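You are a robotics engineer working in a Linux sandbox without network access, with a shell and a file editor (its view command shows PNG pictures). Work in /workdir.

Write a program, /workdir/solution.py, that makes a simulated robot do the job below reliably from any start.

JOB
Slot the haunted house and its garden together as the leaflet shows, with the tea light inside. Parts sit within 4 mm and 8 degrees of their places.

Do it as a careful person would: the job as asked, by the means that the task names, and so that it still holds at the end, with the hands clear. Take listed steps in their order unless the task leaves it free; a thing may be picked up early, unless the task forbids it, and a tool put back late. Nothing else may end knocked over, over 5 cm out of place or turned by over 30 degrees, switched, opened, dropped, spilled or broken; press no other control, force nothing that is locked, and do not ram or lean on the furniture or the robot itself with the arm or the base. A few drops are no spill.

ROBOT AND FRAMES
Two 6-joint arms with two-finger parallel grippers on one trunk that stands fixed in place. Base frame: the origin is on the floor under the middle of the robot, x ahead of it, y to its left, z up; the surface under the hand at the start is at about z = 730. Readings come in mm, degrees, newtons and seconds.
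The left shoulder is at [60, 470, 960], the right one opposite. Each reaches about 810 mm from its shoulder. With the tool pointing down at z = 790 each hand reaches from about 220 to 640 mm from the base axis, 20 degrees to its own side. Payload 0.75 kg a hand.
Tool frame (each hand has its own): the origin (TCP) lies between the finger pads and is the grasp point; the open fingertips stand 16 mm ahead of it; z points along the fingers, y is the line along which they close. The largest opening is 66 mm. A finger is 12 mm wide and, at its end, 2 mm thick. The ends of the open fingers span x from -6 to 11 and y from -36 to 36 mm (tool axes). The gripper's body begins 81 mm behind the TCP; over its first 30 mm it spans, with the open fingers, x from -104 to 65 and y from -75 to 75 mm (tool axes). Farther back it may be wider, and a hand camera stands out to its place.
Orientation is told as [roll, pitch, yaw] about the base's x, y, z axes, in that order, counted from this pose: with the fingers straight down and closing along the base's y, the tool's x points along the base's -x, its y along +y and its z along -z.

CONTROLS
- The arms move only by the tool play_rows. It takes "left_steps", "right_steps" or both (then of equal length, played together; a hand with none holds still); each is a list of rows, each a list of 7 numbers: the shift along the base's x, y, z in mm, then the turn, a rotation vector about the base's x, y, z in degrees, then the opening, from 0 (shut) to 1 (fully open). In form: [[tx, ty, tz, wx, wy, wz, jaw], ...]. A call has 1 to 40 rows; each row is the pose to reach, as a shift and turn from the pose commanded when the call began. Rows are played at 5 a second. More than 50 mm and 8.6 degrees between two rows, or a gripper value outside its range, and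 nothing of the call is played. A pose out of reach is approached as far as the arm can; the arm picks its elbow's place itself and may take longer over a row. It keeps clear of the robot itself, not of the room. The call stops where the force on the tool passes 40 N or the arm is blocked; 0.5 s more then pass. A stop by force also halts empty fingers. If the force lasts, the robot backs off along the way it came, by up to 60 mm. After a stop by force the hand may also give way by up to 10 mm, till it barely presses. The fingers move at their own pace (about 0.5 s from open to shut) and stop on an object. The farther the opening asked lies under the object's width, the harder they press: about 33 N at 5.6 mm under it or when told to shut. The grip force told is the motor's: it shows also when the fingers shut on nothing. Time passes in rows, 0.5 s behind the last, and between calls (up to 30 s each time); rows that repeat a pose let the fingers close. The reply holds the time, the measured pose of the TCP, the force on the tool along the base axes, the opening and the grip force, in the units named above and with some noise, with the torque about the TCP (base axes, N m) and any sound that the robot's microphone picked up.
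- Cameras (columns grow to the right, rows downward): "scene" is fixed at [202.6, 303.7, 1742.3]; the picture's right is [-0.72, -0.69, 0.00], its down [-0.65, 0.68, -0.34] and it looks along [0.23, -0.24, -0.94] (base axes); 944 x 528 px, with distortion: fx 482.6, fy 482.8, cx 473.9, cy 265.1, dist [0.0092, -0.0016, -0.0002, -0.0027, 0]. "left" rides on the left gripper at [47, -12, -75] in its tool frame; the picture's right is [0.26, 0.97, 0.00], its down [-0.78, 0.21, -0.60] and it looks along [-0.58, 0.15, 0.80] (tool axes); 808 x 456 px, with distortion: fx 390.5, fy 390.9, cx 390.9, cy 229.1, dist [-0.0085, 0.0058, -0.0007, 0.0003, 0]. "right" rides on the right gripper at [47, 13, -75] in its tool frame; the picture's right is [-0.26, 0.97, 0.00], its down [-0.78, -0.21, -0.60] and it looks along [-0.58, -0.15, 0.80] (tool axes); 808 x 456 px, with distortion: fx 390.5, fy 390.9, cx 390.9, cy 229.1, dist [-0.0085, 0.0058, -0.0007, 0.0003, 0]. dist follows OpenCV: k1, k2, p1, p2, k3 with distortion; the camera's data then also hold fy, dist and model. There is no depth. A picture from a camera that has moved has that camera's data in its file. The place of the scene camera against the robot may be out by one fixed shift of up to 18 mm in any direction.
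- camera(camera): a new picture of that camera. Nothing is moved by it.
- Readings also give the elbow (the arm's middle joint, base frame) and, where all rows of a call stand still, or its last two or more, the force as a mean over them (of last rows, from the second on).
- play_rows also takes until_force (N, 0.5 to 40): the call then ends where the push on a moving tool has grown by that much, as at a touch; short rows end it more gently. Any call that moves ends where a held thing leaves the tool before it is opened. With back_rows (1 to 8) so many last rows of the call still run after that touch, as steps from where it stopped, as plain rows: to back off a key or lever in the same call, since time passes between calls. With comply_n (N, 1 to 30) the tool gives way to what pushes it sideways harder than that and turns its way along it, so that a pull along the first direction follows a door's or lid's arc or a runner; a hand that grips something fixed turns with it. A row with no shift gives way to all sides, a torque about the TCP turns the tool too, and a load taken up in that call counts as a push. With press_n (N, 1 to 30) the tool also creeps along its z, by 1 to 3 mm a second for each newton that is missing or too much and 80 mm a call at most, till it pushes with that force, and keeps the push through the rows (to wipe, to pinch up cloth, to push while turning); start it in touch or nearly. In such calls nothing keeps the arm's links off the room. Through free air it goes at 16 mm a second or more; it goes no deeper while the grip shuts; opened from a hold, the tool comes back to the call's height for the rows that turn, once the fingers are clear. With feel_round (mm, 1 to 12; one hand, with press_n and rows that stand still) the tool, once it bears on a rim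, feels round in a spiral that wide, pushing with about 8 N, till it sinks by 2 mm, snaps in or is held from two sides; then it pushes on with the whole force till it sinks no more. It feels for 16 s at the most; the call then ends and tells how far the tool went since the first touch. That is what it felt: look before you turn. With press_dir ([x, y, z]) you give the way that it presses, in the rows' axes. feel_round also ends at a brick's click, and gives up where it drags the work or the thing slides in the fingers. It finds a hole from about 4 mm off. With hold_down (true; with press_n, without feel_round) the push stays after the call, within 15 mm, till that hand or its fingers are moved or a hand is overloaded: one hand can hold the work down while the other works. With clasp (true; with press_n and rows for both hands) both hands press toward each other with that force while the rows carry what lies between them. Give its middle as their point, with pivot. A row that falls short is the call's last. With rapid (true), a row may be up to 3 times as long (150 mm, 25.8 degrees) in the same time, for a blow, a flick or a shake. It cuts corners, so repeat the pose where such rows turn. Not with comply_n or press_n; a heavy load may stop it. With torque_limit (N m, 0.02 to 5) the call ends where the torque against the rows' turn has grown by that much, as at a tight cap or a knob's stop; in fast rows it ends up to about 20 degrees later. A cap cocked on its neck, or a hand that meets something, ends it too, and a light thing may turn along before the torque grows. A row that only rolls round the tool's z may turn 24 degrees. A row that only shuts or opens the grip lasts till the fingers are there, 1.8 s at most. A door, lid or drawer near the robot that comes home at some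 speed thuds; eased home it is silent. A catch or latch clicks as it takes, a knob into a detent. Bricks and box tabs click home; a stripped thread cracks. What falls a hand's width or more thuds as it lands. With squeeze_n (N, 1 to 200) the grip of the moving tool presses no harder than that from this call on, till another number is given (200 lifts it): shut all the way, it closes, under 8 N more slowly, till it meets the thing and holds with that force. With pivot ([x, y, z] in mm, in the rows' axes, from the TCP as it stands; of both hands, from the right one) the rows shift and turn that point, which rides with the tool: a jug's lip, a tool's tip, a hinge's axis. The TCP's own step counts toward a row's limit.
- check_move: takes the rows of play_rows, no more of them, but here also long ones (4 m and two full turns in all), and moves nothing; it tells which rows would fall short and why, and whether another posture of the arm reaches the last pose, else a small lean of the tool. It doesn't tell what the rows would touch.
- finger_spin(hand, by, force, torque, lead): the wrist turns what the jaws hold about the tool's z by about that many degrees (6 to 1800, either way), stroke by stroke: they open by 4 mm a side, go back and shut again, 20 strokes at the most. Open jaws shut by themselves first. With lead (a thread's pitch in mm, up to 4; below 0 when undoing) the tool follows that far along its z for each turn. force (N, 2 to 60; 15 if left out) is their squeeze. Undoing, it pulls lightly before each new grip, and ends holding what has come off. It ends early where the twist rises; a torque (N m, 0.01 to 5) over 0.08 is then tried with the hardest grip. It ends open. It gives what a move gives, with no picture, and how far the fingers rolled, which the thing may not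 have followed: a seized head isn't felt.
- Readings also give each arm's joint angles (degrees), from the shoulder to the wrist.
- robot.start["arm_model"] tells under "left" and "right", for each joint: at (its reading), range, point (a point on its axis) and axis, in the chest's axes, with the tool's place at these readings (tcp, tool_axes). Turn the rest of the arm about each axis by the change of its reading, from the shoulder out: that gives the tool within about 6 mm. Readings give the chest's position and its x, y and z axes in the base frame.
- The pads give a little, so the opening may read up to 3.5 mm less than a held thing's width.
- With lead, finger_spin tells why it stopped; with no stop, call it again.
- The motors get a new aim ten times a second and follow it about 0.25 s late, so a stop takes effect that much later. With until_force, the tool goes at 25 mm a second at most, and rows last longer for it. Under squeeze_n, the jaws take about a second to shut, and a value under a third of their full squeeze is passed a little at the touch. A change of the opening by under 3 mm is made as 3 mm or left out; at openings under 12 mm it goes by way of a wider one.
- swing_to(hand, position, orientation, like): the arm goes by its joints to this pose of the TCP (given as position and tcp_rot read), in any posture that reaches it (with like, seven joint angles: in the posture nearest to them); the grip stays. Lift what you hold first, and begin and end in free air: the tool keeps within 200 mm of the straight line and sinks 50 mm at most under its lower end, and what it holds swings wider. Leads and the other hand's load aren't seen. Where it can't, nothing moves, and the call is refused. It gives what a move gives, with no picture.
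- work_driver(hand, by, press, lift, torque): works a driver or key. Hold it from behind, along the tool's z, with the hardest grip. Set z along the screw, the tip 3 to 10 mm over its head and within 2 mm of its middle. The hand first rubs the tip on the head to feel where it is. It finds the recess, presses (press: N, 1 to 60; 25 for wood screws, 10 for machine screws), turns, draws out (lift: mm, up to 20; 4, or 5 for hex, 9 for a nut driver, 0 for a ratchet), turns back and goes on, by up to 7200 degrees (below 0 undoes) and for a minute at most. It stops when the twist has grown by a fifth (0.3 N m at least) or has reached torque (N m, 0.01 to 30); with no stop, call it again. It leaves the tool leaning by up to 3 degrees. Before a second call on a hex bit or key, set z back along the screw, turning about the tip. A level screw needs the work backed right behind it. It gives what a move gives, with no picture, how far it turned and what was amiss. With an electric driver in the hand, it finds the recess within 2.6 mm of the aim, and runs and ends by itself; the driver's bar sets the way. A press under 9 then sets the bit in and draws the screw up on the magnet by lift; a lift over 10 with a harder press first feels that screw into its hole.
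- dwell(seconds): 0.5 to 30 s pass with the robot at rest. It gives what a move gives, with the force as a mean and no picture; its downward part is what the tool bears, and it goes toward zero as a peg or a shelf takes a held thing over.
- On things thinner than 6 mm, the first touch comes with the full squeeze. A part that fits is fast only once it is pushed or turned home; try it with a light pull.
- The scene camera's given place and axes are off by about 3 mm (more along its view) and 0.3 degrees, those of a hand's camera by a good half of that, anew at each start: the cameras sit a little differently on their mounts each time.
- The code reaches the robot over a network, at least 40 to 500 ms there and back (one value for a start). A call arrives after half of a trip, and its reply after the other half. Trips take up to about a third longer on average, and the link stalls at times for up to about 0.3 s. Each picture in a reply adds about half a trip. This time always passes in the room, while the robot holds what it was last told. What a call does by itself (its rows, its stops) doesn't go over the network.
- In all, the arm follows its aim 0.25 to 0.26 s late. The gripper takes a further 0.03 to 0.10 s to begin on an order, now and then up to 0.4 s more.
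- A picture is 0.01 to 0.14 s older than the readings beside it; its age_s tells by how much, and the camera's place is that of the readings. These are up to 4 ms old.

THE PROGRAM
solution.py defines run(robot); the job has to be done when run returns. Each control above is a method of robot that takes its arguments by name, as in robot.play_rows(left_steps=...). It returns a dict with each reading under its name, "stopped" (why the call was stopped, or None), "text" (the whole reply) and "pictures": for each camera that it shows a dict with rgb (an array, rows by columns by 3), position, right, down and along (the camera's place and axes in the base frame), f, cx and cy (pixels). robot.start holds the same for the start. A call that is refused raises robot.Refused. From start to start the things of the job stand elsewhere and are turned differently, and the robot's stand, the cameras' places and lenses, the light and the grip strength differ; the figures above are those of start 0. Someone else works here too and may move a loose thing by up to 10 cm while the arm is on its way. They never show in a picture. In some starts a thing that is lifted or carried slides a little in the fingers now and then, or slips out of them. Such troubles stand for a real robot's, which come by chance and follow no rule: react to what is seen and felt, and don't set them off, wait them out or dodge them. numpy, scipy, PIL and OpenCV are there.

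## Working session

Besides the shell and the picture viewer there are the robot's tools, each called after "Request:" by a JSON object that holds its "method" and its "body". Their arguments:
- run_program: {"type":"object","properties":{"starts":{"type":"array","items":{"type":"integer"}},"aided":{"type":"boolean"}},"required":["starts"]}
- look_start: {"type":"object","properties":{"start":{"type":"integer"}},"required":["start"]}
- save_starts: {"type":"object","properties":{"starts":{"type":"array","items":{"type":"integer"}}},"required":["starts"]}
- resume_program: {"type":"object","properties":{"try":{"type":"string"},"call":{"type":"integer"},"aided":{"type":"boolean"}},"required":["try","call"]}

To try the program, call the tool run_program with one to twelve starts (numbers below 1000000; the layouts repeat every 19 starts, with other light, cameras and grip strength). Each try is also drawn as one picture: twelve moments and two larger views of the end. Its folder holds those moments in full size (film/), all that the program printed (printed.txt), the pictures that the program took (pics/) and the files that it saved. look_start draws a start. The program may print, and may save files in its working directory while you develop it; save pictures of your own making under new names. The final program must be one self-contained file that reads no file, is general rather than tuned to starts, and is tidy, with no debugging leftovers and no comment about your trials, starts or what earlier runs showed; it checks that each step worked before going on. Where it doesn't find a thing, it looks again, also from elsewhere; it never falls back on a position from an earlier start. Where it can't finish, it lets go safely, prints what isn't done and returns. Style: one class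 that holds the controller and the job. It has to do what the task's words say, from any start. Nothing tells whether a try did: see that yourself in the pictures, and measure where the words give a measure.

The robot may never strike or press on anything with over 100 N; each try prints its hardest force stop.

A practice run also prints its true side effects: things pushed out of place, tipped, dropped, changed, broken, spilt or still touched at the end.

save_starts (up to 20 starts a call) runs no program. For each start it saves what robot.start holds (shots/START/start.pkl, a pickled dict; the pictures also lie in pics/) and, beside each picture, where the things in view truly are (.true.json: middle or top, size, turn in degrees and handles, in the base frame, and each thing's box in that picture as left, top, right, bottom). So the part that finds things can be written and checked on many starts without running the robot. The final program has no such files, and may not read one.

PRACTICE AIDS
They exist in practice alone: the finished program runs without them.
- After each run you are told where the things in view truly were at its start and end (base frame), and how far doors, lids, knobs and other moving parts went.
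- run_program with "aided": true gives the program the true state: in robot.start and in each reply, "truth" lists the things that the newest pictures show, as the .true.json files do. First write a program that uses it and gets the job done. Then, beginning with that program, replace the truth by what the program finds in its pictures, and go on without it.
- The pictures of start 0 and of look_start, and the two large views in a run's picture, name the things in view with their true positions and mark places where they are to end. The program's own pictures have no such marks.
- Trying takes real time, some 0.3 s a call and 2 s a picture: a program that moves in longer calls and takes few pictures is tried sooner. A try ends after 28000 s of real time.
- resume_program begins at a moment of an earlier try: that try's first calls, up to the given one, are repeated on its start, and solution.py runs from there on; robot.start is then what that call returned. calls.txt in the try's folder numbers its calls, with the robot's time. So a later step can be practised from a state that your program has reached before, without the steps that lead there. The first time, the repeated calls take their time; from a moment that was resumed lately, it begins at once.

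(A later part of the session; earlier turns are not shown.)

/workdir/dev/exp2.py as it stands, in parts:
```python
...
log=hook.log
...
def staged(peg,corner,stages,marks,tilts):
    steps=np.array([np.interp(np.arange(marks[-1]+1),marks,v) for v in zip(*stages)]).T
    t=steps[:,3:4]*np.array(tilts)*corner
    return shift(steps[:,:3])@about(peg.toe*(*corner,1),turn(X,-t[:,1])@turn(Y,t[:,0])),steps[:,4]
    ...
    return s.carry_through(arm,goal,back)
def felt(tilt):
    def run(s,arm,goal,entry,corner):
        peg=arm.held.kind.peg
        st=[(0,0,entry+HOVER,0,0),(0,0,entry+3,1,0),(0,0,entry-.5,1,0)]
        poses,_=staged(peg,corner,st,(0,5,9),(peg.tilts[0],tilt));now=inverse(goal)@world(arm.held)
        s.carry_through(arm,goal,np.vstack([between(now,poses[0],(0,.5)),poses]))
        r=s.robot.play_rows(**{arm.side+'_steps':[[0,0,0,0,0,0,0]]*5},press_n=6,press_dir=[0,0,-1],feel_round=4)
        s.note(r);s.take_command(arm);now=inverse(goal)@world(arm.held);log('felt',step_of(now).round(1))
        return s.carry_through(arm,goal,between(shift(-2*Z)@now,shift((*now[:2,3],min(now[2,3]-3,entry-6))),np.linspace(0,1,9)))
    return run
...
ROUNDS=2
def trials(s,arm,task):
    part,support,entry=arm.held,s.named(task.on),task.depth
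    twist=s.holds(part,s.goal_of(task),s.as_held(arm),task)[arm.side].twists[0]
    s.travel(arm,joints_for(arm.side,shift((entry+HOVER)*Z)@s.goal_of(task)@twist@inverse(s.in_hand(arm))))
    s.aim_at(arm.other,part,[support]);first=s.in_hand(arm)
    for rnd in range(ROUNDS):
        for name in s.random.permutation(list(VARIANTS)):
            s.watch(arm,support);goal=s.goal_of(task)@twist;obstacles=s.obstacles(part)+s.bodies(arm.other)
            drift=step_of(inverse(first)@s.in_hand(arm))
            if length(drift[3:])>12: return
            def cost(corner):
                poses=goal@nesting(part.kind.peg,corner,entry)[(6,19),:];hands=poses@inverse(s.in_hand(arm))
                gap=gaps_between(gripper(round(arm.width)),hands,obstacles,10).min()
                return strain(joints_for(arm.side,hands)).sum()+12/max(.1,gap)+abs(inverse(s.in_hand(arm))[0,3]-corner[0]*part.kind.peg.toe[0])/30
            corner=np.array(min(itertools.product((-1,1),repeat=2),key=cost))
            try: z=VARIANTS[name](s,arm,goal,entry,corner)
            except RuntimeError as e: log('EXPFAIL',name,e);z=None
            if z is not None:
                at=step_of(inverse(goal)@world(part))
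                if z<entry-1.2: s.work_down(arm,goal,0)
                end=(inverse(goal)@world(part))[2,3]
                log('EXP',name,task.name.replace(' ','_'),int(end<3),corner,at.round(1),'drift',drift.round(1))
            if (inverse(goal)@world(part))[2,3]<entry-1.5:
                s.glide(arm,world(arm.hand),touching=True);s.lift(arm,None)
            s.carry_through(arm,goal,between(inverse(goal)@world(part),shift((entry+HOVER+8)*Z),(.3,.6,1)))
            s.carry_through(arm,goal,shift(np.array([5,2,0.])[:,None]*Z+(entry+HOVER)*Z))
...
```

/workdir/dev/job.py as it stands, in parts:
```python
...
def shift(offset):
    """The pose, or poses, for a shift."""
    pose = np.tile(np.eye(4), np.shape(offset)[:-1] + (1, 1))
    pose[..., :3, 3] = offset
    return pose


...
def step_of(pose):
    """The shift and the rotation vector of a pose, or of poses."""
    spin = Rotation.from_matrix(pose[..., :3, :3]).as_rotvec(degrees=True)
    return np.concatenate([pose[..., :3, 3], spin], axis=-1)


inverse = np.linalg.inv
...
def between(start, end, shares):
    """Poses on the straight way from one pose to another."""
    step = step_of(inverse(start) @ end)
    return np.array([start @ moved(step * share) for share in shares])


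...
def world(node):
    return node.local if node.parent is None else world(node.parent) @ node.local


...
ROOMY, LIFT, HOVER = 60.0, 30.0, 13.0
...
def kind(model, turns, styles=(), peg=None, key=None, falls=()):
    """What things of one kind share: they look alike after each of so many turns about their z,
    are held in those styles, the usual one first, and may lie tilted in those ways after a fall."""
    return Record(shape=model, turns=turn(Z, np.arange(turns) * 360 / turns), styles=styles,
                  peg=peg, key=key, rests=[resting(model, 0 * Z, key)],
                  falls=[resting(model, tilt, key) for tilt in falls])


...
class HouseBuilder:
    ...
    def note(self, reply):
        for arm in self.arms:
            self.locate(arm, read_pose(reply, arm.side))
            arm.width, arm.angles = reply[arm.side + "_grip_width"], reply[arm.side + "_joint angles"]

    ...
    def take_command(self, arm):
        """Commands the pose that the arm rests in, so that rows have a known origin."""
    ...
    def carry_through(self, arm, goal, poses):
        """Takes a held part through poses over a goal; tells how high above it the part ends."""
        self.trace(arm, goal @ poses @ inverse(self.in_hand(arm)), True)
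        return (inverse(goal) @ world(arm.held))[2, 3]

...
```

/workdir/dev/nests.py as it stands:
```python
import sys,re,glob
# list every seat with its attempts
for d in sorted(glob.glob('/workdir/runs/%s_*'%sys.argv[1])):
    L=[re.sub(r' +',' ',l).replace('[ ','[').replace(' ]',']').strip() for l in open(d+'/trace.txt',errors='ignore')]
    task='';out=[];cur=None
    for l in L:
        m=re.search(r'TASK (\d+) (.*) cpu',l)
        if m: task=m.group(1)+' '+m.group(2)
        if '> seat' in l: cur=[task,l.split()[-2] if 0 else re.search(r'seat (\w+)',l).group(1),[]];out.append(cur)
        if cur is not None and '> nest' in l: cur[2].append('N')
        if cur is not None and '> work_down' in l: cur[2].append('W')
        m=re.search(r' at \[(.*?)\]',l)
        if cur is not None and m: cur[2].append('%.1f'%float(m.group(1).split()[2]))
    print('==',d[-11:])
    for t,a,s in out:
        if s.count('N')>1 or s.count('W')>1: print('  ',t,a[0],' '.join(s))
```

```bash
cd /workdir; sed -n 1,260p src/f_job.py
```

```text
# ------------------------------------------------------------------- the job

TABLE_HEIGHT, MAT = 730.0, 9.0
BACKED_OFF, PADS = shift(-36 * Z), shift((2.5, 0, 8))
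NUDGE, DETOUR = 42.0, 6.0
# How far a frame may be out before a fit: along its three axes, then about them.
BOARD_PLAY = np.array([4, 4, 3, 0.7, 0.7, 2])
LOOSE_PLAY = np.array([6, 6, 6, 1.5, 1.5, 6])
FALLEN_PLAY = np.array([6, 6, 6, 8, 8, 8])
SLOTTED_PLAY = np.array([1.5, 1.5, 1, 2, 0.7, 1])
GRIP_PLAY = np.array([4, 1, 4, 0.7, 5, 0.7])
GIVEN_PLAY = np.array([2, 2, 2, 0.5, 0.5, 0.5])
OWN_VIEW_PLAY = np.array([0.5, 0.5, 0.5, 0.15, 0.15, 0.15])
OTHER_VIEW_PLAY = np.array([3, 3, 3, 0.7, 0.7, 0.7])
# Joint offsets, joint flex per N m, and the camera's seat on its mount.
CALIBRATION_PLAY = np.array([0.7, 1.2, 1.2, 1.5, 1.5, 3, 0.01, 0.15, 0.3, 0.7, 0.7, 0.01,
                             1.2, 1.2, 1.2, 0.15, 0.15, 0.15])


def loosen(thing):
    """Lets a thing stand by itself, where it is."""
    attach(thing, None)
    thing.play = BOARD_PLAY if thing.name in BOARDS else FALLEN_PLAY if is_card(thing) else LOOSE_PLAY


class HouseBuilder:
    """The controller of both arms, and the job. A step that goes wrong raises RuntimeError."""

    def __init__(self, robot):
        self.robot, self.random, self.kinds = robot, np.random.default_rng(0), kinds()
        self.arms = [self.make_arm(side) for side in MIRROR]
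        self.arms[0].other, self.arms[1].other = self.arms[::-1]
        self.note(robot.start)
        self.things, self.set_parts = [], {}
        self.base, self.floor, self.mat = self.new_thing("base"), floor_at(TABLE_HEIGHT + 150), None

    def make_arm(self, side):
        picture, hand = self.robot.start["pictures"][side], frame(side + " hand")
        mount = inverse(read_pose(self.robot.start, side)) @ picture_pose(picture)
        blank = make_view(picture, mount, 1, [])
        return Record(hand=hand, side=side, grip=frame("grip", hand, PADS), held=None, command=None,
                      style=None,
                      opening=FULL_OPENING, read_mount=mount, mount=mount, gain=np.ones(3),
                      lens=blank.lens, size=blank.size, calibration=np.zeros(18),
                      lag=np.zeros((2, 6)))

    # ---- moving

    def locate(self, arm, read):
        arm.read = joints_for(arm.side, read)
        arm.joints = arm.read + joint_errors(arm.side, arm.calibration, arm.read)
        arm.hand.local = tool_pose(arm.side, arm.joints)

    def note(self, reply):
        for arm in self.arms:
            self.locate(arm, read_pose(reply, arm.side))
            arm.width, arm.angles = reply[arm.side + "_grip_width"], reply[arm.side + "_joint angles"]

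    def lag_of(self, arm, joints, ways):
        return joint_lag(arm.side, joints, ways) + arm.lag[0] + ways * arm.lag[1]

    def take_command(self, arm):
        """Commands the pose that the arm rests in, so that rows have a known origin."""
        arm.command = tool_pose(arm.side, arm.read - self.lag_of(arm, arm.read, 0))
        angles = Rotation.from_matrix((arm.command @ TOOL_DOWN)[:3, :3]).as_euler("xyz", degrees=True)
        try:
            self.note(self.robot.swing_to(hand=arm.side, position=arm.command[:3, 3].tolist(),
                                          orientation=angles.tolist(), like=list(arm.angles)))
        except self.robot.Refused:
            pass

    def send(self, arm, poses, **options):
        """Plays commanded poses as rows, in as many calls as they need."""
        queue = []
        for start, end in zip([arm.command, *poses], poses):
            size = step_of(inverse(start) @ end)
            count = 1 + int(max(length(size[:3]) / 45, length(size[3:]) / 7))
            queue += list(between(start, end, np.arange(1, count + 1) / count))
        while queue:
            batch = np.array(queue[:40])
            spins = step_of(batch @ inverse(arm.command))[:, 3:]
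            count = np.argmax(np.r_[length(spins) > 120, True])
            rows = np.c_[batch[:, :3, 3] - arm.command[:3, 3], spins,
                         np.full(len(batch), arm.opening / FULL_OPENING)][:count]
            reply = self.robot.play_rows(**{arm.side + "_steps": rows.round(4).tolist()}, **options)
            self.note(reply)
            arm.command, queue = batch[count - 1], queue[count:]
            short = [key for key in reply if "out of reach" in key]
            if reply["stopped"] or short:
                self.take_command(arm)
                raise RuntimeError(f"the {arm.side} arm stopped: {reply['stopped'] or reply[short[0]]}")

    def follow(self, arm, path, touching=False):
        """Moves along true joint angles, one set a row, leading each joint by its lag."""
        if np.isnan(path).any():
            raise RuntimeError(f"the {arm.side} arm doesn't reach that far")
        path, ways = np.vstack([arm.joints, path]), [np.zeros(6)]
        for change in np.diff(path, axis=0):
            ways.append(np.clip(ways[-1] + change / 0.04, -1, 1))
        ways[0] = 0.8 * ways[min(2, len(ways) - 1)]
        read = path - joint_errors(arm.side, arm.calibration, path)
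        read = path - joint_errors(arm.side, arm.calibration, read)
        self.send(arm, tool_pose(arm.side, read - self.lag_of(arm, read, np.array(ways))))
        if not touching:
            miss = np.clip(arm.joints - path[-1], -0.5, 0.5) * (np.abs(ways[-1]) > 0.99)
            arm.lag += 0.2 * np.array([miss, miss * ways[-1]])

    def trace(self, arm, poses, touching=False):
        self.follow(arm, joints_for(arm.side, np.asarray(poses)), touching)

    def glide(self, arm, pose, pitch=4.0, touching=False):
        """Moves the hand straight to a pose, so many mm a row."""
        size = step_of(inverse(world(arm.hand)) @ pose)
        count = 1 + int(max(length(size[:3]), 2 * length(size[3:])) / pitch)
        shares = np.r_[np.arange(0.5, count), count] / count
        self.trace(arm, between(world(arm.hand), pose, shares), touching)

    def set_opening(self, arm, opening):
        if opening != arm.opening:
            arm.opening = opening
            self.send(arm, [arm.command])

    # ---- finding a way

    def bodies(self, arm, joints=None):
        joints = arm.joints if joints is None else joints
        return [frame("gripper", None, tool_pose(arm.side, joints), shape=gripper(round(arm.width))),
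                frame("forearm", None, joint_frames(arm.side, joints)[2], shape=FOREARM_BULK)]

    def obstacles(self, but):
        """All but one thing, and but what rides on it while it is carried."""
        load = but if but and self.holder_of(but) else None
        return [self.floor, STAND] + [thing for thing in self.things
                                      if thing is not but and not rides_on(thing, load)]

    def in_hand(self, arm):
        return inverse(world(arm.hand)) @ world(arm.held)

    def clearance(self, arm, joints, obstacles, enough=ROOMY):
        hands = tool_pose(arm.side, joints)
        movers = [(gripper(round(arm.width)), hands),
                  (FOREARM_BULK, joint_frames(arm.side, joints)[2])]
        if arm.held:
            movers.append((arm.held.shape, hands @ self.in_hand(arm)))
        return np.min([gaps_between(model, poses, obstacles, enough) for model, poses in movers], axis=0)

    def rows_through(self, arm, corners):
        """Joint angles along straight lines between postures, eased at both ends."""
        fine = np.vstack([np.linspace(a, b, 25) for a, b in zip(corners, corners[1:])])
        hands = tool_pose(arm.side, fine)
        sizes = step_of(inverse(hands[:-1]) @ hands[1:])
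        efforts = np.max([length(sizes[:, :3]) / 32, length(sizes[:, 3:]) / 6.5,
                          np.abs(np.diff(fine, axis=0)).max(1) / 8], axis=0)
        done = np.r_[0, np.cumsum(efforts + 1e-6)]
        paces = np.r_[0.2, 0.5, np.ones(int(done[-1])), 0.6, 0.3, 0.1]
        marks = np.cumsum(paces) / paces.sum() * done[-1]
        return np.stack([np.interp(marks, done, angles) for angles in fine.T], axis=1)

    def slowed(self, arm, path, gaps):
        """The same path, with shorter rows where it passes close to things."""
        steps = length(np.diff(tool_pose(arm.side, path)[:, :3, 3], axis=0))
        counts = np.ceil(steps / (6 + 1.2 * np.clip(np.minimum(gaps[:-1], gaps[1:]), 0, None)))
        return np.vstack([path[0], *(np.linspace(a, b, int(count) + 1)[1:]
                                     for a, b, count in zip(path, path[1:], counts))])

    def find_path(self, arm, goal):
        """A free way to a posture: straight, or over poses above its two ends. None if none."""
        obstacles = self.obstacles(arm.held) + self.bodies(arm.other)
        ends = np.array([arm.joints, goal])
        hands, gaps = tool_pose(arm.side, ends), self.clearance(arm, ends, obstacles, 25)
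        inward = unit((shoulder(arm.side) - hands[:, :3, 3]) * (1, 1, 0))
        best, best_slack, spread = None, -np.inf, self.random.uniform
        for attempt in range(60 if gaps[1] > 0 else 0):
            rises = spread(0, 220, (2, 1)) if attempt > 4 else 40 * attempt
            offsets = rises * (Z + inward * spread(0, 0.2 + attempt / 25, (2, 1)))
            offsets += self.random.normal(0, attempt, (2, 3)) - hands[:, :3, 2] * (attempt % 3) * 30
            vias = joints_for(arm.side, shift(offsets) @ hands)
            path = self.rows_through(arm, [arm.joints, *vias[joint_room(vias) > -4], goal])
            away = length(tool_pose(arm.side, path)[:, None, :3, 3] - hands[:, :3, 3])
            found = self.clearance(arm, path, obstacles, 25)
            slack = (found - np.minimum(25, (gaps + 0.3 * away).min(1))).min()
            least = np.minimum(6, (gaps - 1.5 + 0.1 * away).min(1))
            if slack > best_slack and (found > least).all():
                best, best_slack = self.slowed(arm, path, found), slack
            if best_slack > -2 - attempt / 4:
                break
        return best

    def travel(self, arm, *goals):
        """Goes to the first of some postures that it has a free way to. An idle other arm steps
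        aside where it must."""
        idle = not arm.other.held
        for goal in filter(lambda joints: joint_room(joints) > -4, goals):
            crowded = idle and self.clearance(arm, goal[None], self.bodies(arm.other))[0] < 45
            path = None if crowded else self.find_path(arm, goal)
            if path is None and idle:
                self.park(arm.other)
                path, idle = self.find_path(arm, goal), False
            if path is not None:
                return self.follow(arm, path)
        raise RuntimeError(f"the {arm.side} arm finds no free way")

    def park(self, arm):
        pose = shift((330, -340 * MIRROR[arm.side], 1040)) @ TOOL_DOWN
        path = self.find_path(arm, joints_for(arm.side, pose))
        if path is not None:
            self.follow(arm, path)

    # ---- looking

    def look(self, arm):
        picture = self.robot.camera(camera=arm.side)["pictures"][arm.side]
        self.locate(arm, picture_pose(picture) @ inverse(arm.read_mount))
        view = make_view(picture, world(arm.hand) @ arm.mount, arm.gain,
                         self.bodies(arm) + self.bodies(arm.other))
        view.side = arm.side
        return view

    def viewpoints(self, arm, focus, near, far, count=30):
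        """Free postures with the camera on a point, the handiest first."""
        tries, spread, found = 4000, self.random.uniform, []
        outward = heading(focus - shoulder(arm.side))
        hands = (turn(Z, outward + spread(-80, 80, tries)) @ turn(Y, -spread(-20, 88, tries))
                 @ TOOL_DOWN @ turn(Z, spread(-180, 180, tries)))
        sights = (hands @ arm.mount)[:, :3, :3] @ unit((0, -0.15, 1))
        eyes = focus - sights * spread(near, far, (tries, 1))
        hands[:, :3, 3] = eyes - hands[:, :3, :3] @ arm.mount[:3, 3]
        joints = joints_for(arm.side, hands)
        costs = strain(joints) + np.abs(joints - arm.joints).max(1) / 60 + spread(0, 2, tries)
        for some in np.array_split(joints[np.argsort(costs)[:np.isfinite(costs).sum()]], 12):
            some = some[self.clearance(arm, some, self.obstacles(arm.held), 26) > 25]
            if arm.other.held:
                some = some[self.clearance(arm, some, self.bodies(arm.other), 41) > 40]
            found += list(some)
            if len(found) >= count:
                break
        if not found:
            raise RuntimeError(f"the {arm.side} camera gets no view")
        return np.array(found[:count])

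    def idle_arm(self, point):
        """The empty hand that is nearest to a point."""
        arm = self.arms[int(point[1] < 0)]
        return arm.other if arm.held else arm

    def holder_of(self, thing):
        return next((arm for arm in self.arms if arm.held is thing), None)

    def freedom(self, thing):
        return (thing.parent, GRIP_PLAY) if self.holder_of(thing) else (thing, thing.play)

    def aim_at(self, arm, thing, anchors=(), then=None):
        """Takes the camera to where it will place a thing best, by itself or against anchors."""
        def doubt(joints):
            view = self.foresee(arm, joints)
            free = [(thing, (3, 3, 3, 1, 3, 1))] + [(view, OTHER_VIEW_PLAY)] * bool(anchors)
            detour = sum(np.abs(joints - end).max() for end in (arm.joints, then) if end is not None)
            return foreseen_doubt(view, [thing, *anchors], self.things, free) + detour / 1200

        self.set_opening(arm, FULL_OPENING)
```

```bash
cd /workdir; python3 dev/nests.py 024 | cut -c1-200; sed -n 110,196p runs/025_start73/trace.txt | grep -a "felt\|ODD\| at \|EXP" | tail -12| cut -c1-200; grep -n "SLOT\|^CARD\|TAB" src/c_shapes.py | head -20
```

```text
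== 024_start57
   6 bat r N 8.3 N 8.1 N 7.8 N 7.8 N 7.9 N 8.0
   6 bat r N 8.5 N 7.7 N 8.4 N 8.2 N 7.8 N 8.0
   6 bat r N 8.8 N 8.1 N 7.8 N 8.3 N 8.0 N 7.8
   6 bat r N 8.4 N 8.1 N 7.9 N 1.9 W -0.8
   10 brown tree l 106.7 W 90.6 75.7 59.7 45.2 30.3 28.5 W 24.2 W 23.2 W 23.1 W 20.9 W 20.0
== 024_start59
   1 window wall l N 8.4 N 1.2 W -0.8
   5 roof l 3.5 W -0.6 1.8 W -1.3 3.0 W -1.0 1.9 W -0.7 3.0 W 0.4 2.1 W -0.1
== 024_start60
   1 window wall l N 8.6 N 7.7 N 8.8 N 8.5 N 8.2 N 8.2
   2 door wall l N 8.3 N 7.4 W 0.0
   4 side wall l 66.3 W 51.8 36.5 21.5 10.4 2.4 W 0.2
   5 roof l 15.4 W 0.8 -0.4 W -0.2
   6 bat r N 8.2 N 7.8 N 2.4 W -0.7
   8 cap r 3.1 W 0.1 1.0 W -0.6
   9 black tree r N 9.5 N 3.5 W 0.4
   16 fence l N 7.0 W 7.0 N 3.6 W -0.1
== 024_start62
   1 window wall l N 7.9 N 2.3 W -0.6
   2 door wall l N 8.6 N 9.0 N 1.3 W -0.6
   5 roof l 15.4 W 0.1 -1.1 W 0.9 W 0.7 W -0.4
   6 bat r N 3.3 W -0.9 W -0.6
   11 gravestone r N 2.6 W 0.5 W 1.4
   16 fence l N 9.1 N 4.3 W -0.0
   6 bat r W -0.9 W -1.2 W -1.3
== 024_start64
   1 window wall l N 9.0 N 8.6 N 2.3 W -1.0
   5 roof l 15.0 W 2.2 0.2 W -0.3
   6 bat r N 2.9 W -0.9 W -1.4
   13 pumpkin r N 9.4 N 8.9 N 3.2 W -0.3
   14 ghost r N 5.7 W 5.6 N 2.7 W 0.1
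== 024_start65
   1 window wall l N 9.1 N 8.5 N 2.0 W -0.3
   2 door wall l N 9.4 N 8.6 N 9.8 N 4.2 W 0.2
   3 side wall l 66.8 W 50.3 36.0 21.0 14.8 W 13.6 W 13.4 W 13.2 W 5.0 59.0 W 45.4 31.9 20.7 18.8
   3 side wall r 71.1 W 54.8 42.3 30.0 18.3 4.3 -1.1 73.1 W 59.6 46.4 34.5 19.9 7.0 4.4 72.0 W 59.6 48.7 37.4 23.5 13.5 0.7 0.3
== 024_start66
   1 window wall l N 8.5 N 8.6 N 2.4 W -0.2
   2 door wall l N 8.9 N 7.4 W -0.2
   3 side wall r 62.7 W 48.3 33.5 26.2 16.3 7.6 1.4 W -0.4
   6 bat r N 3.1 W -1.9 W -0.7
   9 black tree r N 9.2 N 3.9 W 1.1
   11 gravestone r N 8.4 N 3.2 W -0.3
   6 bat r W -1.2 N 3.0 W -1.2 N 8.8 N 2.5 W -4.1 N 3.4 W -4.4 N 3.1 W -2.3
   6 bat r N 8.1 N 3.3 W -1.2 N 8.6 N 8.0 N 2.8 W -1.1
== 024_start67
   1 window wall l N 9.2 N 1.9 W -0.4
   2 door wall l N 9.0 N 8.7 N 1.3 W -0.4
   4 side wall l 64.7 W 56.2 55.0 67.1 W 54.6 45.7 30.0 21.9 6.4 3.2 W 1.9 W 1.6 W -0.4
   5 roof l 13.5 W -0.1 -0.2 W 0.1
   6 bat r N 3.2 W 0.1 W 0.5
   12 gravestone r N 8.0 N 6.5 W -0.8
   13 pumpkin r N 9.1 N 3.0 W -0.9
== 024_start68
   1 window wall r N 9.5 N 2.6 W 0.4
   6 bat r N 4.2 W -1.6 W -2.4
   9 black tree r N 2.1 W -0.2 N 7.2 W -0.1
   6 bat r W -0.7 W -1.2
== 024_start69
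   1 window wall l N 9.6 N 9.2 N 9.9 N 8.9 N 4.8 W 1.0
   2 door wall l N 7.9 N 9.2 N 3.4 W 0.2
   6 bat r N 8.6 N 8.6 N 3.8 W -0.0
== 024_start73
   1 window wall l N 8.6 N 8.5 N 8.2 N 8.4 N 8.4 N 8.1
   1 window wall l N 8.3 N 8.6 N 7.4 W 0.1
   4 side wall l 61.5 W 61.4 61.0 W 39.6 25.7 9.3 -0.1
   5 roof l 10.4 W -0.5 W -0.1
   6 bat r N 8.6 N 4.9 W -0.3
   11 gravestone r N 8.8 N 4.2 W 0.8 W 1.8
   12 gravestone r N 1.2 W 0.4 W 2.4 W 2.3 W 2.2 W 2.2 W 1.8
   16 fence l N 8.4 N 1.3 W -0.5
== 024_start74
   2 door wall l N 9.1 N 3.7 W -0.4
   6 bat r N 1.0 W -2.0 W -0.2
   7 tower r N 9.3 N 5.3 W -0.6
   8 cap r N 11.4 N 4.6 W 0.3
   14 ghost r N 7.9 N 2.7 W -0.6
   15 fence l N 13.7 N 14.7 N 14.3 N 14.1 N 13.5 N 13.8
   556 c194    at [-2.1 -3.7 32.1 -0.6  0.3  0.3] aim [ 0. -0. 30. -0.  0.  0.]
   558 c195    at [ 1.8  1.6 18.6  0.2 -0.2  0.2] aim [ 0.  0. 22.  0.  0.  0.]
   562 c198    at [ 0.5  1.4  9.9 -6.1  2.1 -0.1] aim [ 0.4  1.1  9.8 -6.   2.2 -0.1]
   566 c199    ODD play_rows {'stopped': 'stopped in row 5 (left hand): it sank and bears again, or is held from two sides; the commanded pose is now the measured one', 'the left tool went 
   567 c200    felt [-0.9 -0.7 -0.2 -6.7  2.1  0.2]
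   570 c201    at [-2.3 -2.   0.5 -0.3  0.1  0.4] aim [-0.9 -0.7 -3.2 -0.   0.   0. ]
   573 c202     at [-1.3 -1.  -0.3 -0.   0.7  0.5] aim [ 0.   0.  -2.5  0.   0.   0. ]
   573 c202    EXP E window_wall 1 [1 1] [-2.3 -2.   0.5 -0.3  0.1  0.4] drift [11.1  0.3  4.1 -0.1 -7.5 -0.1]
   581 c205    at [ 0.5 -3.4 33.4 -0.5  0.2  0.3] aim [ 0.  0. 30. -0.  0.  0.]
   583 c206    at [ 1.8 -0.9 21.8 -0.2 -0.   0.4] aim [ 0.  0. 22.  0.  0.  0.]
   596 c211      at [-0.1  0.1  3.7 -0.5 -0.1 -0.1] aim [0. 0. 3. 0. 0. 0.]
   599 c212      at [-0.4  0.  -0.2  0.   0.3  0.4] aim [ 0.   0.  -2.5  0.   0.   0. ]
5:RIM, SLOT, WOOD, GRAIN = (215, 205, 180), (50, 42, 34), (186, 145, 104), (145, 110, 80)
10:CARD, TAB, SLAB = 3.0, 9.0, 12.0
158:    right = [(half_width - 1.5, -TAB), (half_width, 1.5 - TAB), (half_width, 0)]
222:        prints += [(rectangle(u, v, half, 1.8), SLOT, RIM),
242:    return shape(panel + other + chimney, [(level(rectangle(0, 0, 6, 1.8), 84.4), SLOT, BRICK)],
```

```bash
cd /workdir; cat src/g_job.py
```

```text
    # ---- choosing grasps

    def holds(self, part, pose, style, task=None):
        """For each arm: what the grasps of a style cost for lifting a part from a pose, or for
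        setting it there in a task, and how the part is best turned for each. Infinite where the
        arm can't."""
        gives = give_of(part, pose, bool(task))
        twists = (part.kind.turns[:, None] @ gives).reshape(-1, 4, 4)
        rise, opening = (task.depth + HOVER, style.snug) if task else (LIFT, style.opening)
        ground = min(self.mat, carry(pose, part.shape.cloud)[:, 2].min())
        obstacles = [floor_at(ground)] + self.obstacles(part)[1:]
        costs = np.full((2, len(twists), len(style.grasps)), np.inf)
        for k, twist in enumerate(() if task and style.pinch else twists):
            hands = shift(7 * style.pinch * Z) @ pose @ twist @ style.grasps
            for arm, own in zip(self.arms, costs):
                own[k] = awkwardness(arm.side, hands, rise) + 2 * bool(k % len(gives))
            near = costs[:, k].min(0) < costs[:, :k].min(1, initial=np.inf).max(0)
            costs[:, k, near] += crowding(hands[near], max(rise, LIFT), opening, obstacles)
            costs[:, k, ~near] = np.inf
        return {arm.side: Record(costs=own.min(0), twists=twists[own.argmin(0)])
                for arm, own in zip(self.arms, costs)}

    def as_held(self, arm):
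        """An arm's style, with the one grasp that it has."""
        grasps = inverse(self.in_hand(arm))[None]
        return Record(**{**vars(arm.style), "grasps": grasps, "costs": np.zeros(1)})

    def starts(self, part):
        """For each arm and style: the costs of the grasps with which a part's way may begin."""
        holder = self.holder_of(part)
        if holder:
            return [Record(arm=holder, style=self.as_held(holder), costs=np.zeros(1),
                           twists=np.eye(4)[None])]
        return [Record(arm=arm, style=style, costs=hold.costs + style.costs, twists=hold.twists)
                for style in part.kind.styles if lies_flat(part) or not style.pinch
                for arm, hold in zip(self.arms, self.holds(part, world(part), style).values())]

    def meeting_place(self, giver, part, held_by, taken_by):
        """The giver's posture for passing a part over in free air; None where there is none."""
        taker, tries = giver.other, 5000
        poses = shift(self.random.uniform((280, -110, 950), (460, 110, 1090), (tries, 3)))
        poses[:, :3, :3] = Rotation.random(tries, self.random).as_matrix()
        postures = [joints_for(arm.side, poses @ grasp @ back)
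                    for back in (np.eye(4), BACKED_OFF)
                    for arm, grasp in ((giver, held_by), (taker, taken_by))]
        costs = sum(strain(joints) + np.abs(joints[:, 3:]).sum(1) / 300 for joints in postures)
        for k in np.argsort(costs)[:min(12, np.isfinite(costs).sum())]:
            giving, taking = self.bodies(giver, postures[0][k]), self.bodies(taker, postures[1][k])
            gaps = [gaps_between(body.shape, body.local[None], self.obstacles(part) + others)[0]
                    for body, others in zip(giving + taking, (taking[1:], taking, [], []))]
            if min(gaps) > 30:
                return postures[0][k]
        return None

    def plan_handover(self, part, start, onward):
        """The cheapest pair of grasps that both hands can have on a part at once."""
        usual, turns, best = part.kind.styles[0], part.kind.turns, Record(cost=np.inf)
        usable = varied(usual.grasps, onward, 250)
        takes = (turns[:, None] @ usual.grasps[usable]).reshape(-1, 4, 4)
        for k in varied(start.style.grasps, start.costs, 600):
            grasp = start.style.grasps[k]
            totals = start.costs[k] + np.tile(onward[usable], len(turns)) + DETOUR
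            totals += np.maximum(0, 130 - angle_between(takes[:, :3, 2], grasp[:3, 2])) / 30
            hopeful = np.flatnonzero((totals < best.cost - 0.3)
                                     & (length(takes[:, :3, 3] - grasp[:3, 3]) > 22))
            holder = [frame("gripper", None, grasp, shape=gripper(start.style.opening))]
            gaps = gaps_between(gripper(usual.opening), takes[hopeful], holder, 14)
            totals = np.where(gaps > 4, totals[hopeful] + (14 - gaps) ** 2 / 25, np.inf)
            if totals.min(initial=np.inf) < best.cost - 0.3:
                take = takes[hopeful[totals.argmin()]]
                posture = self.meeting_place(start.arm, part, grasp, take)
                if posture is not None:
                    best = Record(cost=totals.min(), start=start, index=k, way="handover",
                                  take=take, posture=posture)
        return best

    def free_spots(self, part):
        """Poses in which a solid part could stand: on the lawn, or on the mat between things."""
        foot, base = -part.shape.cloud[:, 2].min(), world(self.base)
        others = [thing for thing in self.obstacles(part)[1:] if thing is not self.base]
        lawn = grid(np.arange(-100, 101, 25), np.arange(-60, 61, 30), [foot])
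        lawn = shift(carry(base, lawn[length(lawn[:, :2] - (-116, 50)) > 55]))
        homes = np.array([thing.home[:2, 3] for thing in self.things if thing.name != "leaflet"])
        pairs, shares = self.random.choice(homes, (2, 400)), self.random.uniform(0.2, 0.8, (400, 1))
        mat = shift(np.c_[shares * pairs[0] + (1 - shares) * pairs[1], np.full(400, self.mat + foot)])
        for spots, near in ((lawn, others), (mat, others + [self.base])):
            spots = spots @ turn(Z, self.random.uniform(0, 360, len(spots)))
            spots = spots[gaps_between(part.shape, spots, near) > 14]
            yield from sorted(spots, key=lambda spot: length(spot[:2, 3] - (300, 0)))[:12]

    def stopovers(self, part, task):
        """Tasks that put a part down on its way; a card can only wait in a fence's empty slot."""
        if not is_card(part):
            return [step(part.name, "base", inverse(world(self.base)) @ spot, 0)
                    for spot in self.free_spots(part)]
        return [other for other in LEAFLET
                if other.name == "fence" and other is not task and other.number not in self.set_parts
                and part.kind.peg and part.kind.peg.toe[0] < 26]

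    def plan_stopover(self, part, start, onward, task):
        """The cheapest spot at which to put a part down, to take it anew."""
        best = Record(cost=np.inf)
        for stop in self.stopovers(part, task):
            spot = self.goal_of(stop)
            there = self.holds(part, spot, start.style, stop)[start.arm.side].costs
            there = there + start.costs + (2 if is_card(part) else 1.5) * DETOUR
            if there.min() < best.cost:
                cost = there.min() + min((hold.costs + onward[side]).min() for side, hold
                                         in self.holds(part, spot, part.kind.styles[0]).items())
                if cost < best.cost:
                    best = Record(cost=cost, start=start, index=there.argmin(), way="stopover",
                                  task=stop)
        return best

    def plan(self, part, task):
        """The cheapest way on for a part: straight to its place, by a handover or by a stopover."""
        usual, goal, options = part.kind.styles[0], self.goal_of(task), []
        settings = self.holds(part, goal, usual, task)
        onward = {side: usual.costs + hold.costs for side, hold in settings.items()}
        starts = sorted(self.starts(part), key=lambda start: start.costs.min())
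        for start in starts:
            own = settings if start.style is usual else self.holds(part, goal, start.style, task)
            costs = start.costs + own[start.arm.side].costs
            options.append(Record(cost=costs.min(), start=start, index=costs.argmin(),
                                  way="straight"))
        for start in starts:
            arm, least = start.arm, start.costs.min() + DETOUR
            passed = np.minimum(onward[arm.other.side],
                                usual.costs + onward[arm.side].min() + DETOUR)
            if least + passed.min() < min(option.cost for option in options):
                options.append(self.plan_handover(part, start, passed))
            if least + DETOUR < min(option.cost for option in options):
                options.append(self.plan_stopover(part, start, onward, task))
        return min(options, key=lambda option: option.cost)

    def named(self, name):
        return next(thing for thing in self.things if thing.name == name)

    def goal_of(self, task):
        return world(self.named(task.on)) @ task.place

    def ideal_of(self, task):
        """A task's goal if all beneath it stood just as the leaflet shows."""
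        beneath = [other for other in LEAFLET if other.name == task.on]
        return (self.ideal_of(beneath[0]) if beneath else world(self.base)) @ task.place

    # ---- choosing where the boards should lie

    def loose_parts(self):
        return [thing for thing in self.things
                if thing.parent is None and thing.name not in BOARDS]

    def board_moves(self, board, turns):
        """The poses near a board's first one that it can slide to, each with its cost."""
        spots = [0 * Z] + [reach * turn(Z, yaw)[:3, 0] for reach in (NUDGE / 2, NUDGE)
                           for yaw in range(0, 360, 30)]
        poses = shift(np.array(spots))[:, None] @ board.home @ turn(Z, np.array(turns, float))
        others = [thing for thing in self.things if thing.name in BOARDS and thing is not board]
        least = min(3, gaps_between(board.shape, board.local[None], others)[0] - 1)
        for pose in poses.reshape(-1, 4, 4):
            way, size = between(board.local, pose, (0.3, 0.6, 1)), step_of(inverse(board.local) @ pose)
            if gaps_between(board.shape, way, others).min() > least:
                pushes = gaps_between(board.shape, way, self.loose_parts()).min() < 2
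                yield pose, DETOUR * (1 + pushes) + length(size[:3]) / 20 + abs(size[5]) / 8

    def demands_on_base(self):
        """For each step of the leaflet: the hand's poses over the base that it could be done
        with, their costs, and what fetching the part would add for each arm."""
        built = [frame("base", shape=self.base.shape)]
        for task in LEAFLET:
            part = self.new_thing(task.name)
            part.local = next(thing.local for thing in built if thing.name == task.on) @ task.place
            gives, usual = give_of(part, part.local, True), part.kind.styles[0]
            hands = part.local @ part.kind.turns[:, None, None] @ gives[:, None] @ usual.grasps
            costs = usual.costs + 2 * (np.arange(len(gives)) > 0)[:, None] + 0 * hands[..., 0, 0]
            hands, costs = hands[hands[..., 2, 2] < -0.3], costs[hands[..., 2, 2] < -0.3]
            costs += crowding(hands, task.depth + HOVER, usual.snug, built + [floor_at(-SLAB)])
            some = varied(hands, costs, 300)
            fetch = np.minimum(DETOUR, reach_costs(self.named(task.name)))
            yield hands[some], costs[some], task.depth + HOVER, fetch - fetch.min()
            built.append(part)

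    def best_base_pose(self):
        """Where the base lets the arms reach all its slots best; None if that is where it lies."""
        demands = list(self.demands_on_base())

        def cost(move):
            pose, effort = move
            return effort + sum(
                min((costs + awkwardness(side, pose @ hands, rise)).min(initial=40) + extra
                    for side, extra in zip(MIRROR, fetch)) for hands, costs, rise, fetch in demands)

        pose, effort = min([(self.base.local, 0), *self.board_moves(self.base, range(-24, 25, 12))], key=cost)
        return pose if effort else None

    def best_rack_pose(self, rack, part, task, cost):
        """A pose for a rack that makes a part in it or behind it easier to fetch, or None."""
        def promise(move):
            rack.local, effort = move
            if part.parent is not rack:
                return effort - length(world(part)[:3, 3] - rack.local[:3, 3]) / 4
            return effort + 2 * min(reach_costs(part))

        pose, best = rack.local, None
        for rack.local, effort in sorted(list(self.board_moves(rack, (-15, 0, 15))), key=promise)[:3]:
            total = self.plan(part, task).cost + effort / 2
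            if total < cost:
                best, cost = rack.local, total
        rack.local = pose
        return best
```

```bash
cd /workdir; python3 - <<'E'
import re
s=open('dev/exp2.py').read()
a=s.index('def felt(tilt):');b=s.index('def trials')
s=s[:a]+'''def felt(tilt,foot=1,press=6,wide=4):
    def run(s,arm,goal,entry,corner):
        peg=arm.held.kind.peg
        st=[(0,0,entry+HOVER,0,0),(0,0,entry+3,1,0),(0,0,entry+.5,1,0)]
        poses,_=staged(peg,corner,st,(0,5,9),(peg.tilts[0]*foot,tilt));now=inverse(goal)@world(arm.held)
        poses=shift(-corner[1]*Y*(tilt>0)*1.0)@poses
        s.carry_through(arm,goal,np.vstack([between(now,poses[0],(0,.5)),poses]))
        r=s.robot.play_rows(**{arm.side+'_steps':[[0,0,0,0,0,0,0]]*3},press_n=press,press_dir=[0,0,-1],feel_round=wide)
        s.note(r);s.take_command(arm);now=inverse(goal)@world(arm.held);log('felt',step_of(now).round(1),r['stopped'],[v for k,v in r.items() if 'since' in k])
        return s.carry_through(arm,goal,between(now,shift((*now[:2,3],min(now[2,3]-1,entry-3))),np.linspace(0,1,7)))
    return run
def centred(s,arm,goal,entry,corner):
    peg=arm.held.kind.peg;i,o=-np.array((0,1.3))*corner,np.array((0,3))*corner
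    st=[(0,0,entry+HOVER,0,0),(*i,entry+4,1,0),(*i,entry-2.5,1,0),(*o,entry-2.7,1,0),(*o/2,entry-5,.4,0),(0,0,entry-6,0,0)]
    poses,_=staged(peg,corner,st,(0,6,13,21,28,32),(peg.tilts[0],18));now=inverse(goal)@world(arm.held)
    return s.carry_through(arm,goal,np.vstack([between(now,poses[0],(0,.5)),poses]))
def pressed(s,arm,goal,entry,corner):
    peg=arm.held.kind.peg;i,o=-np.array((0,3.5))*corner,np.array((0,6))*corner
    st=[(0,0,entry+HOVER,0,0),(*i,entry+3,1,0),(*i,entry,1,0)]
    poses,_=staged(peg,corner,st,(0,6,10),peg.tilts);now=inverse(goal)@world(arm.held)
    s.carry_through(arm,goal,np.vstack([between(now,poses[0],(0,.5)),poses]))
    way=goal[:3,:3]@np.r_[o-i,0];rows=np.c_[np.r_[0,0,0,0,np.linspace(0,1,16)][:,None]*way,np.zeros((20,4))]
    r=s.robot.play_rows(**{arm.side+'_steps':rows.round(3).tolist()},press_n=2,press_dir=[0,0,-1])
    s.note(r);s.take_command(arm);now=inverse(goal)@world(arm.held);log('pressed',step_of(now).round(1),r['stopped'])
    return s.carry_through(arm,goal,between(now,shift((0,0,min(now[2,3]-1,entry-5))),np.linspace(0,1,9)))
VARIANTS=dict(A=present,E=felt(6),F=felt(0,0),G=felt(12,press=4),H=centred,I=pressed)
ROUNDS=2
'''+s[b:]
s=s.replace("try: z=VARIANTS[name](s,arm,goal,entry,corner)","off=np.r_[s.random.normal(0,.8,2),0]\n            try: z=VARIANTS[name](s,arm,goal@shift(off),entry,corner)")
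s=s.replace("'drift',drift.round(1))","'off',off[:2].round(1),'drift',drift.round(1))")
open('dev/exp2.py','w').write(s)
E
echo '{"keep":false,"maxfail":4,"exp":["exp2",[1,11],[1,11]]}' > dev/conf.json
```

```text
(no output)
```

Request:
{"method": "run_program", "body": {"starts": [60,65,69,57]}}

```text
start 60: the program ran to its end; ended at 963 s after 360 calls; force stops 0; side effects: none; picture: runs/026_start60/film.png
truly, at the start (base frame, mm): garden base middle [485.0, 45.0, 745.0], turned -90.0 degrees; door wall middle [615.0, 280.0, 804.0], turned -90.0 degrees; window wall middle [615.0, 407.0, 804.0], turned -90.0 degrees; side wall middle [550.0, 280.0, 772.0], turned -90.0 degrees; side wall middle [550.0, 407.0, 772.0], turned -90.0 degrees; black tree middle [615.0, -190.0, 797.0], turned -90.0 degrees; brown tree middle [616.0, -305.0, 792.0], turned -90.0 degrees; card ghost middle [550.0, -190.0, 775.0], turned -90.0 degrees; card pumpkin middle [490.0, -315.0, 767.0], turned -90.0 degrees; gravestone middle [490.0, -170.0, 768.0], turned -90.0 degrees; gravestone middle [490.0, -240.0, 768.0], turned -90.0 degrees; fence middle [490.0, 280.0, 763.0], turned -90.0 degrees; fence middle [490.0, 407.0, 763.0], turned -90.0 degrees; card bat middle [550.0, -290.0, 763.0], turned -90.0 degrees; tea light middle [316.0, 29.0, 756.0], turned -157.0 degrees; roof middle [354.0, 316.0, 781.0], turned 103.0 degrees
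truly, at the end (base frame, mm): garden base middle [454.0, 58.0, 745.0], turned -86.0 degrees; door wall middle [615.0, 284.0, 804.0], turned -91.0 degrees; window wall middle [525.0, 79.0, 804.0], turned -86.0 degrees; side wall middle [550.0, 286.0, 772.0], turned -91.0 degrees; side wall middle [553.0, 412.0, 772.0], turned -91.0 degrees; black tree middle [615.0, -190.0, 797.0], turned -90.0 degrees; brown tree middle [616.0, -305.0, 792.0], turned -90.0 degrees; card ghost middle [550.0, -190.0, 775.0], turned -90.0 degrees; card pumpkin middle [490.0, -315.0, 767.0], turned -90.0 degrees; gravestone middle [490.0, -170.0, 768.0], turned -90.0 degrees; gravestone middle [420.0, 0.0, 768.0], turned -86.0 degrees; fence middle [490.0, 287.0, 763.0], turned -91.0 degrees; fence middle [493.0, 414.0, 763.0], turned -91.0 degrees; card bat middle [550.0, -290.0, 763.0], turned -90.0 degrees; tea light middle [491.0, 77.0, 764.0], turned -124.0 degrees; roof middle [354.0, 316.0, 781.0], turned 103.0 degrees
Not done: door wall, side wall, side wall, roof, bat, tower, cap, black tree, brown tree, gravestone, pumpkin, ghost, fence, fence.
3 set 962.6 cpu 83

start 65: the program ran to its end; ended at 1209 s after 397 calls; force stops 0; side effects: none; picture: runs/026_start65/film.png
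truly, at the start (base frame, mm): garden base middle [449.0, 15.0, 745.0], turned -177.0 degrees; door wall middle [615.0, 280.0, 804.0], turned -90.0 degrees; window wall middle [615.0, 407.0, 804.0], turned -90.0 degrees; side wall middle [550.0, 280.0, 772.0], turned -90.0 degrees; side wall middle [550.0, 407.0, 772.0], turned -90.0 degrees; black tree middle [615.0, -190.0, 797.0], turned -90.0 degrees; brown tree middle [616.0, -305.0, 792.0], turned -90.0 degrees; card ghost middle [550.0, -190.0, 775.0], turned -90.0 degrees; card pumpkin middle [490.0, -315.0, 767.0], turned -90.0 degrees; gravestone middle [490.0, -170.0, 768.0], turned -90.0 degrees; gravestone middle [490.0, -240.0, 768.0], turned -90.0 degrees; fence middle [490.0, 280.0, 763.0], turned -90.0 degrees; fence middle [490.0, 407.0, 763.0], turned -90.0 degrees; card bat middle [550.0, -290.0, 763.0], turned -90.0 degrees; tea light middle [301.0, -173.0, 756.0], turned 103.0 degrees; roof middle [363.0, 410.0, 781.0], turned -29.0 degrees
truly, at the end (base frame, mm): garden base middle [414.0, 38.0, 745.0], turned -177.0 degrees; door wall middle [615.0, 280.0, 804.0], turned -90.0 degrees; window wall middle [433.0, -33.0, 804.0], turned 3.0 degrees; side wall middle [550.0, 280.0, 772.0], turned -90.0 degrees; side wall middle [550.0, 407.0, 772.0], turned -90.0 degrees; black tree middle [615.0, -190.0, 797.0], turned -90.0 degrees; brown tree middle [615.0, -305.0, 792.0], turned -90.0 degrees; card ghost middle [550.0, -190.0, 775.0], turned -90.0 degrees; card pumpkin middle [490.0, -315.0, 767.0], turned -90.0 degrees; gravestone middle [490.0, -170.0, 768.0], turned -90.0 degrees; gravestone middle [357.0, 74.0, 768.0], turned -177.0 degrees; fence middle [490.0, 280.0, 763.0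], turned -90.0 degrees; fence middle [490.0, 407.0, 763.0], turned -90.0 degrees; card bat middle [550.0, -290.0, 763.0], turned -90.0 degrees; tea light middle [432.0, 1.0, 764.0], turned -144.0 degrees; roof middle [363.0, 410.0, 781.0], turned -29.0 degrees
At the window wall: the window wall doesn't go home.
Not done: door wall, side wall, side wall, roof, bat, tower, cap, black tree, brown tree, gravestone, pumpkin, ghost, fence, fence.
3 set 1208.4 cpu 86

start 69: the program ran to its end; ended at 950 s after 358 calls; force stops 0; side effects: none; picture: runs/026_start69/film.png
truly, at the start (base frame, mm): garden base middle [476.0, 48.0, 745.0], turned -93.0 degrees; door wall middle [618.0, 276.0, 804.0], turned -93.0 degrees; window wall middle [625.0, 403.0, 804.0], turned -93.0 degrees; side wall middle [553.0, 279.0, 772.0], turned -93.0 degrees; side wall middle [560.0, 406.0, 772.0], turned -93.0 degrees; black tree middle [594.0, -194.0, 797.0], turned -93.0 degrees; brown tree middle [589.0, -308.0, 792.0], turned -93.0 degrees; card ghost middle [529.0, -190.0, 775.0], turned -93.0 degrees; gravestone middle [470.0, -167.0, 768.0], turned -93.0 degrees; gravestone middle [467.0, -237.0, 768.0], turned -93.0 degrees; fence middle [494.0, 282.0, 763.0], turned -93.0 degrees; fence middle [500.0, 409.0, 763.0], turned -93.0 degrees; card bat middle [524.0, -290.0, 763.0], turned -93.0 degrees; tea light middle [328.0, -12.0, 756.0], turned -45.0 degrees; roof middle [387.0, 437.0, 781.0], turned -46.0 degrees; tower middle [314.0, -272.0, 796.0], turned 48.0 degrees
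truly, at the end (base frame, mm): garden base middle [433.0, 56.0, 745.0], turned -90.0 degrees; door wall middle [618.0, 276.0, 804.0], turned -93.0 degrees; window wall middle [510.0, 71.0, 804.0], turned -90.0 degrees; side wall middle [554.0, 279.0, 772.0], turned -93.0 degrees; side wall middle [560.0, 406.0, 772.0], turned -93.0 degrees; black tree middle [592.0, -193.0, 797.0], turned -93.0 degrees; brown tree middle [588.0, -308.0, 792.0], turned -93.0 degrees; card ghost middle [527.0, -190.0, 775.0], turned -93.0 degrees; card pumpkin middle [461.0, -312.0, 767.0], turned -93.0 degrees; gravestone middle [468.0, -167.0, 768.0], turned -93.0 degrees; gravestone middle [396.0, 1.0, 768.0], turned -90.0 degrees; fence middle [494.0, 282.0, 763.0], turned -93.0 degrees; fence middle [500.0, 409.0, 763.0], turned -93.0 degrees; card bat middle [522.0, -290.0, 763.0], turned -93.0 degrees; tea light middle [472.0, 71.0, 764.0], turned -14.0 degrees; roof middle [387.0, 437.0, 781.0], turned -46.0 degrees
Not done: door wall, side wall, side wall, roof, bat, tower, cap, black tree, brown tree, gravestone, pumpkin, ghost, fence, fence.
3 set 950.3 cpu 94

start 57: the program ran to its end; ended at 1013 s after 370 calls; force stops 0; side effects: none; picture: runs/026_start57/film.png
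truly, at the start (base frame, mm): garden base middle [457.0, 50.0, 745.0], turned 12.0 degrees; door wall middle [615.0, 280.0, 804.0], turned -90.0 degrees; window wall middle [615.0, 407.0, 804.0], turned -90.0 degrees; side wall middle [550.0, 280.0, 772.0], turned -90.0 degrees; side wall middle [550.0, 407.0, 772.0], turned -90.0 degrees; black tree middle [615.0, -190.0, 797.0], turned -90.0 degrees; brown tree middle [616.0, -305.0, 792.0], turned -90.0 degrees; card ghost middle [550.0, -190.0, 775.0], turned -90.0 degrees; card pumpkin middle [490.0, -315.0, 767.0], turned -90.0 degrees; gravestone middle [490.0, -170.0, 768.0], turned -90.0 degrees; gravestone middle [490.0, -240.0, 768.0], turned -90.0 degrees; fence middle [490.0, 280.0, 763.0], turned -90.0 degrees; fence middle [490.0, 407.0, 763.0], turned -90.0 degrees; card bat middle [550.0, -290.0, 763.0], turned -90.0 degrees; tea light middle [367.0, -142.0, 756.0], turned 148.0 degrees; roof middle [387.0, 355.0, 781.0], turned 22.0 degrees
truly, at the end (base frame, mm): garden base middle [433.0, 52.0, 745.0], turned 6.0 degrees; door wall middle [615.0, 280.0, 804.0], turned -90.0 degrees; window wall middle [412.0, 122.0, 804.0], turned 6.0 degrees; side wall middle [550.0, 280.0, 772.0], turned -90.0 degrees; side wall middle [550.0, 407.0, 772.0], turned -90.0 degrees; black tree middle [615.0, -190.0, 797.0], turned -90.0 degrees; brown tree middle [615.0, -305.0, 792.0], turned -90.0 degrees; card ghost middle [550.0, -190.0, 775.0], turned -90.0 degrees; card pumpkin middle [490.0, -315.0, 767.0], turned -90.0 degrees; gravestone middle [490.0, -170.0, 768.0], turned -90.0 degrees; gravestone middle [493.0, 20.0, 768.0], turned -175.0 degrees; fence middle [490.0, 280.0, 763.0], turned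 -90.0 degrees; fence middle [490.0, 407.0, 763.0], turned -90.0 degrees; card bat middle [550.0, -290.0, 763.0], turned -90.0 degrees; tea light middle [415.0, 88.0, 764.0], turned 96.0 degrees; roof middle [387.0, 355.0, 781.0], turned 22.0 degrees
Not done: door wall, side wall, side wall, roof, bat, tower, cap, black tree, brown tree, gravestone, pumpkin, ghost, fence, fence.
3 set 1012.9 cpu 85
```

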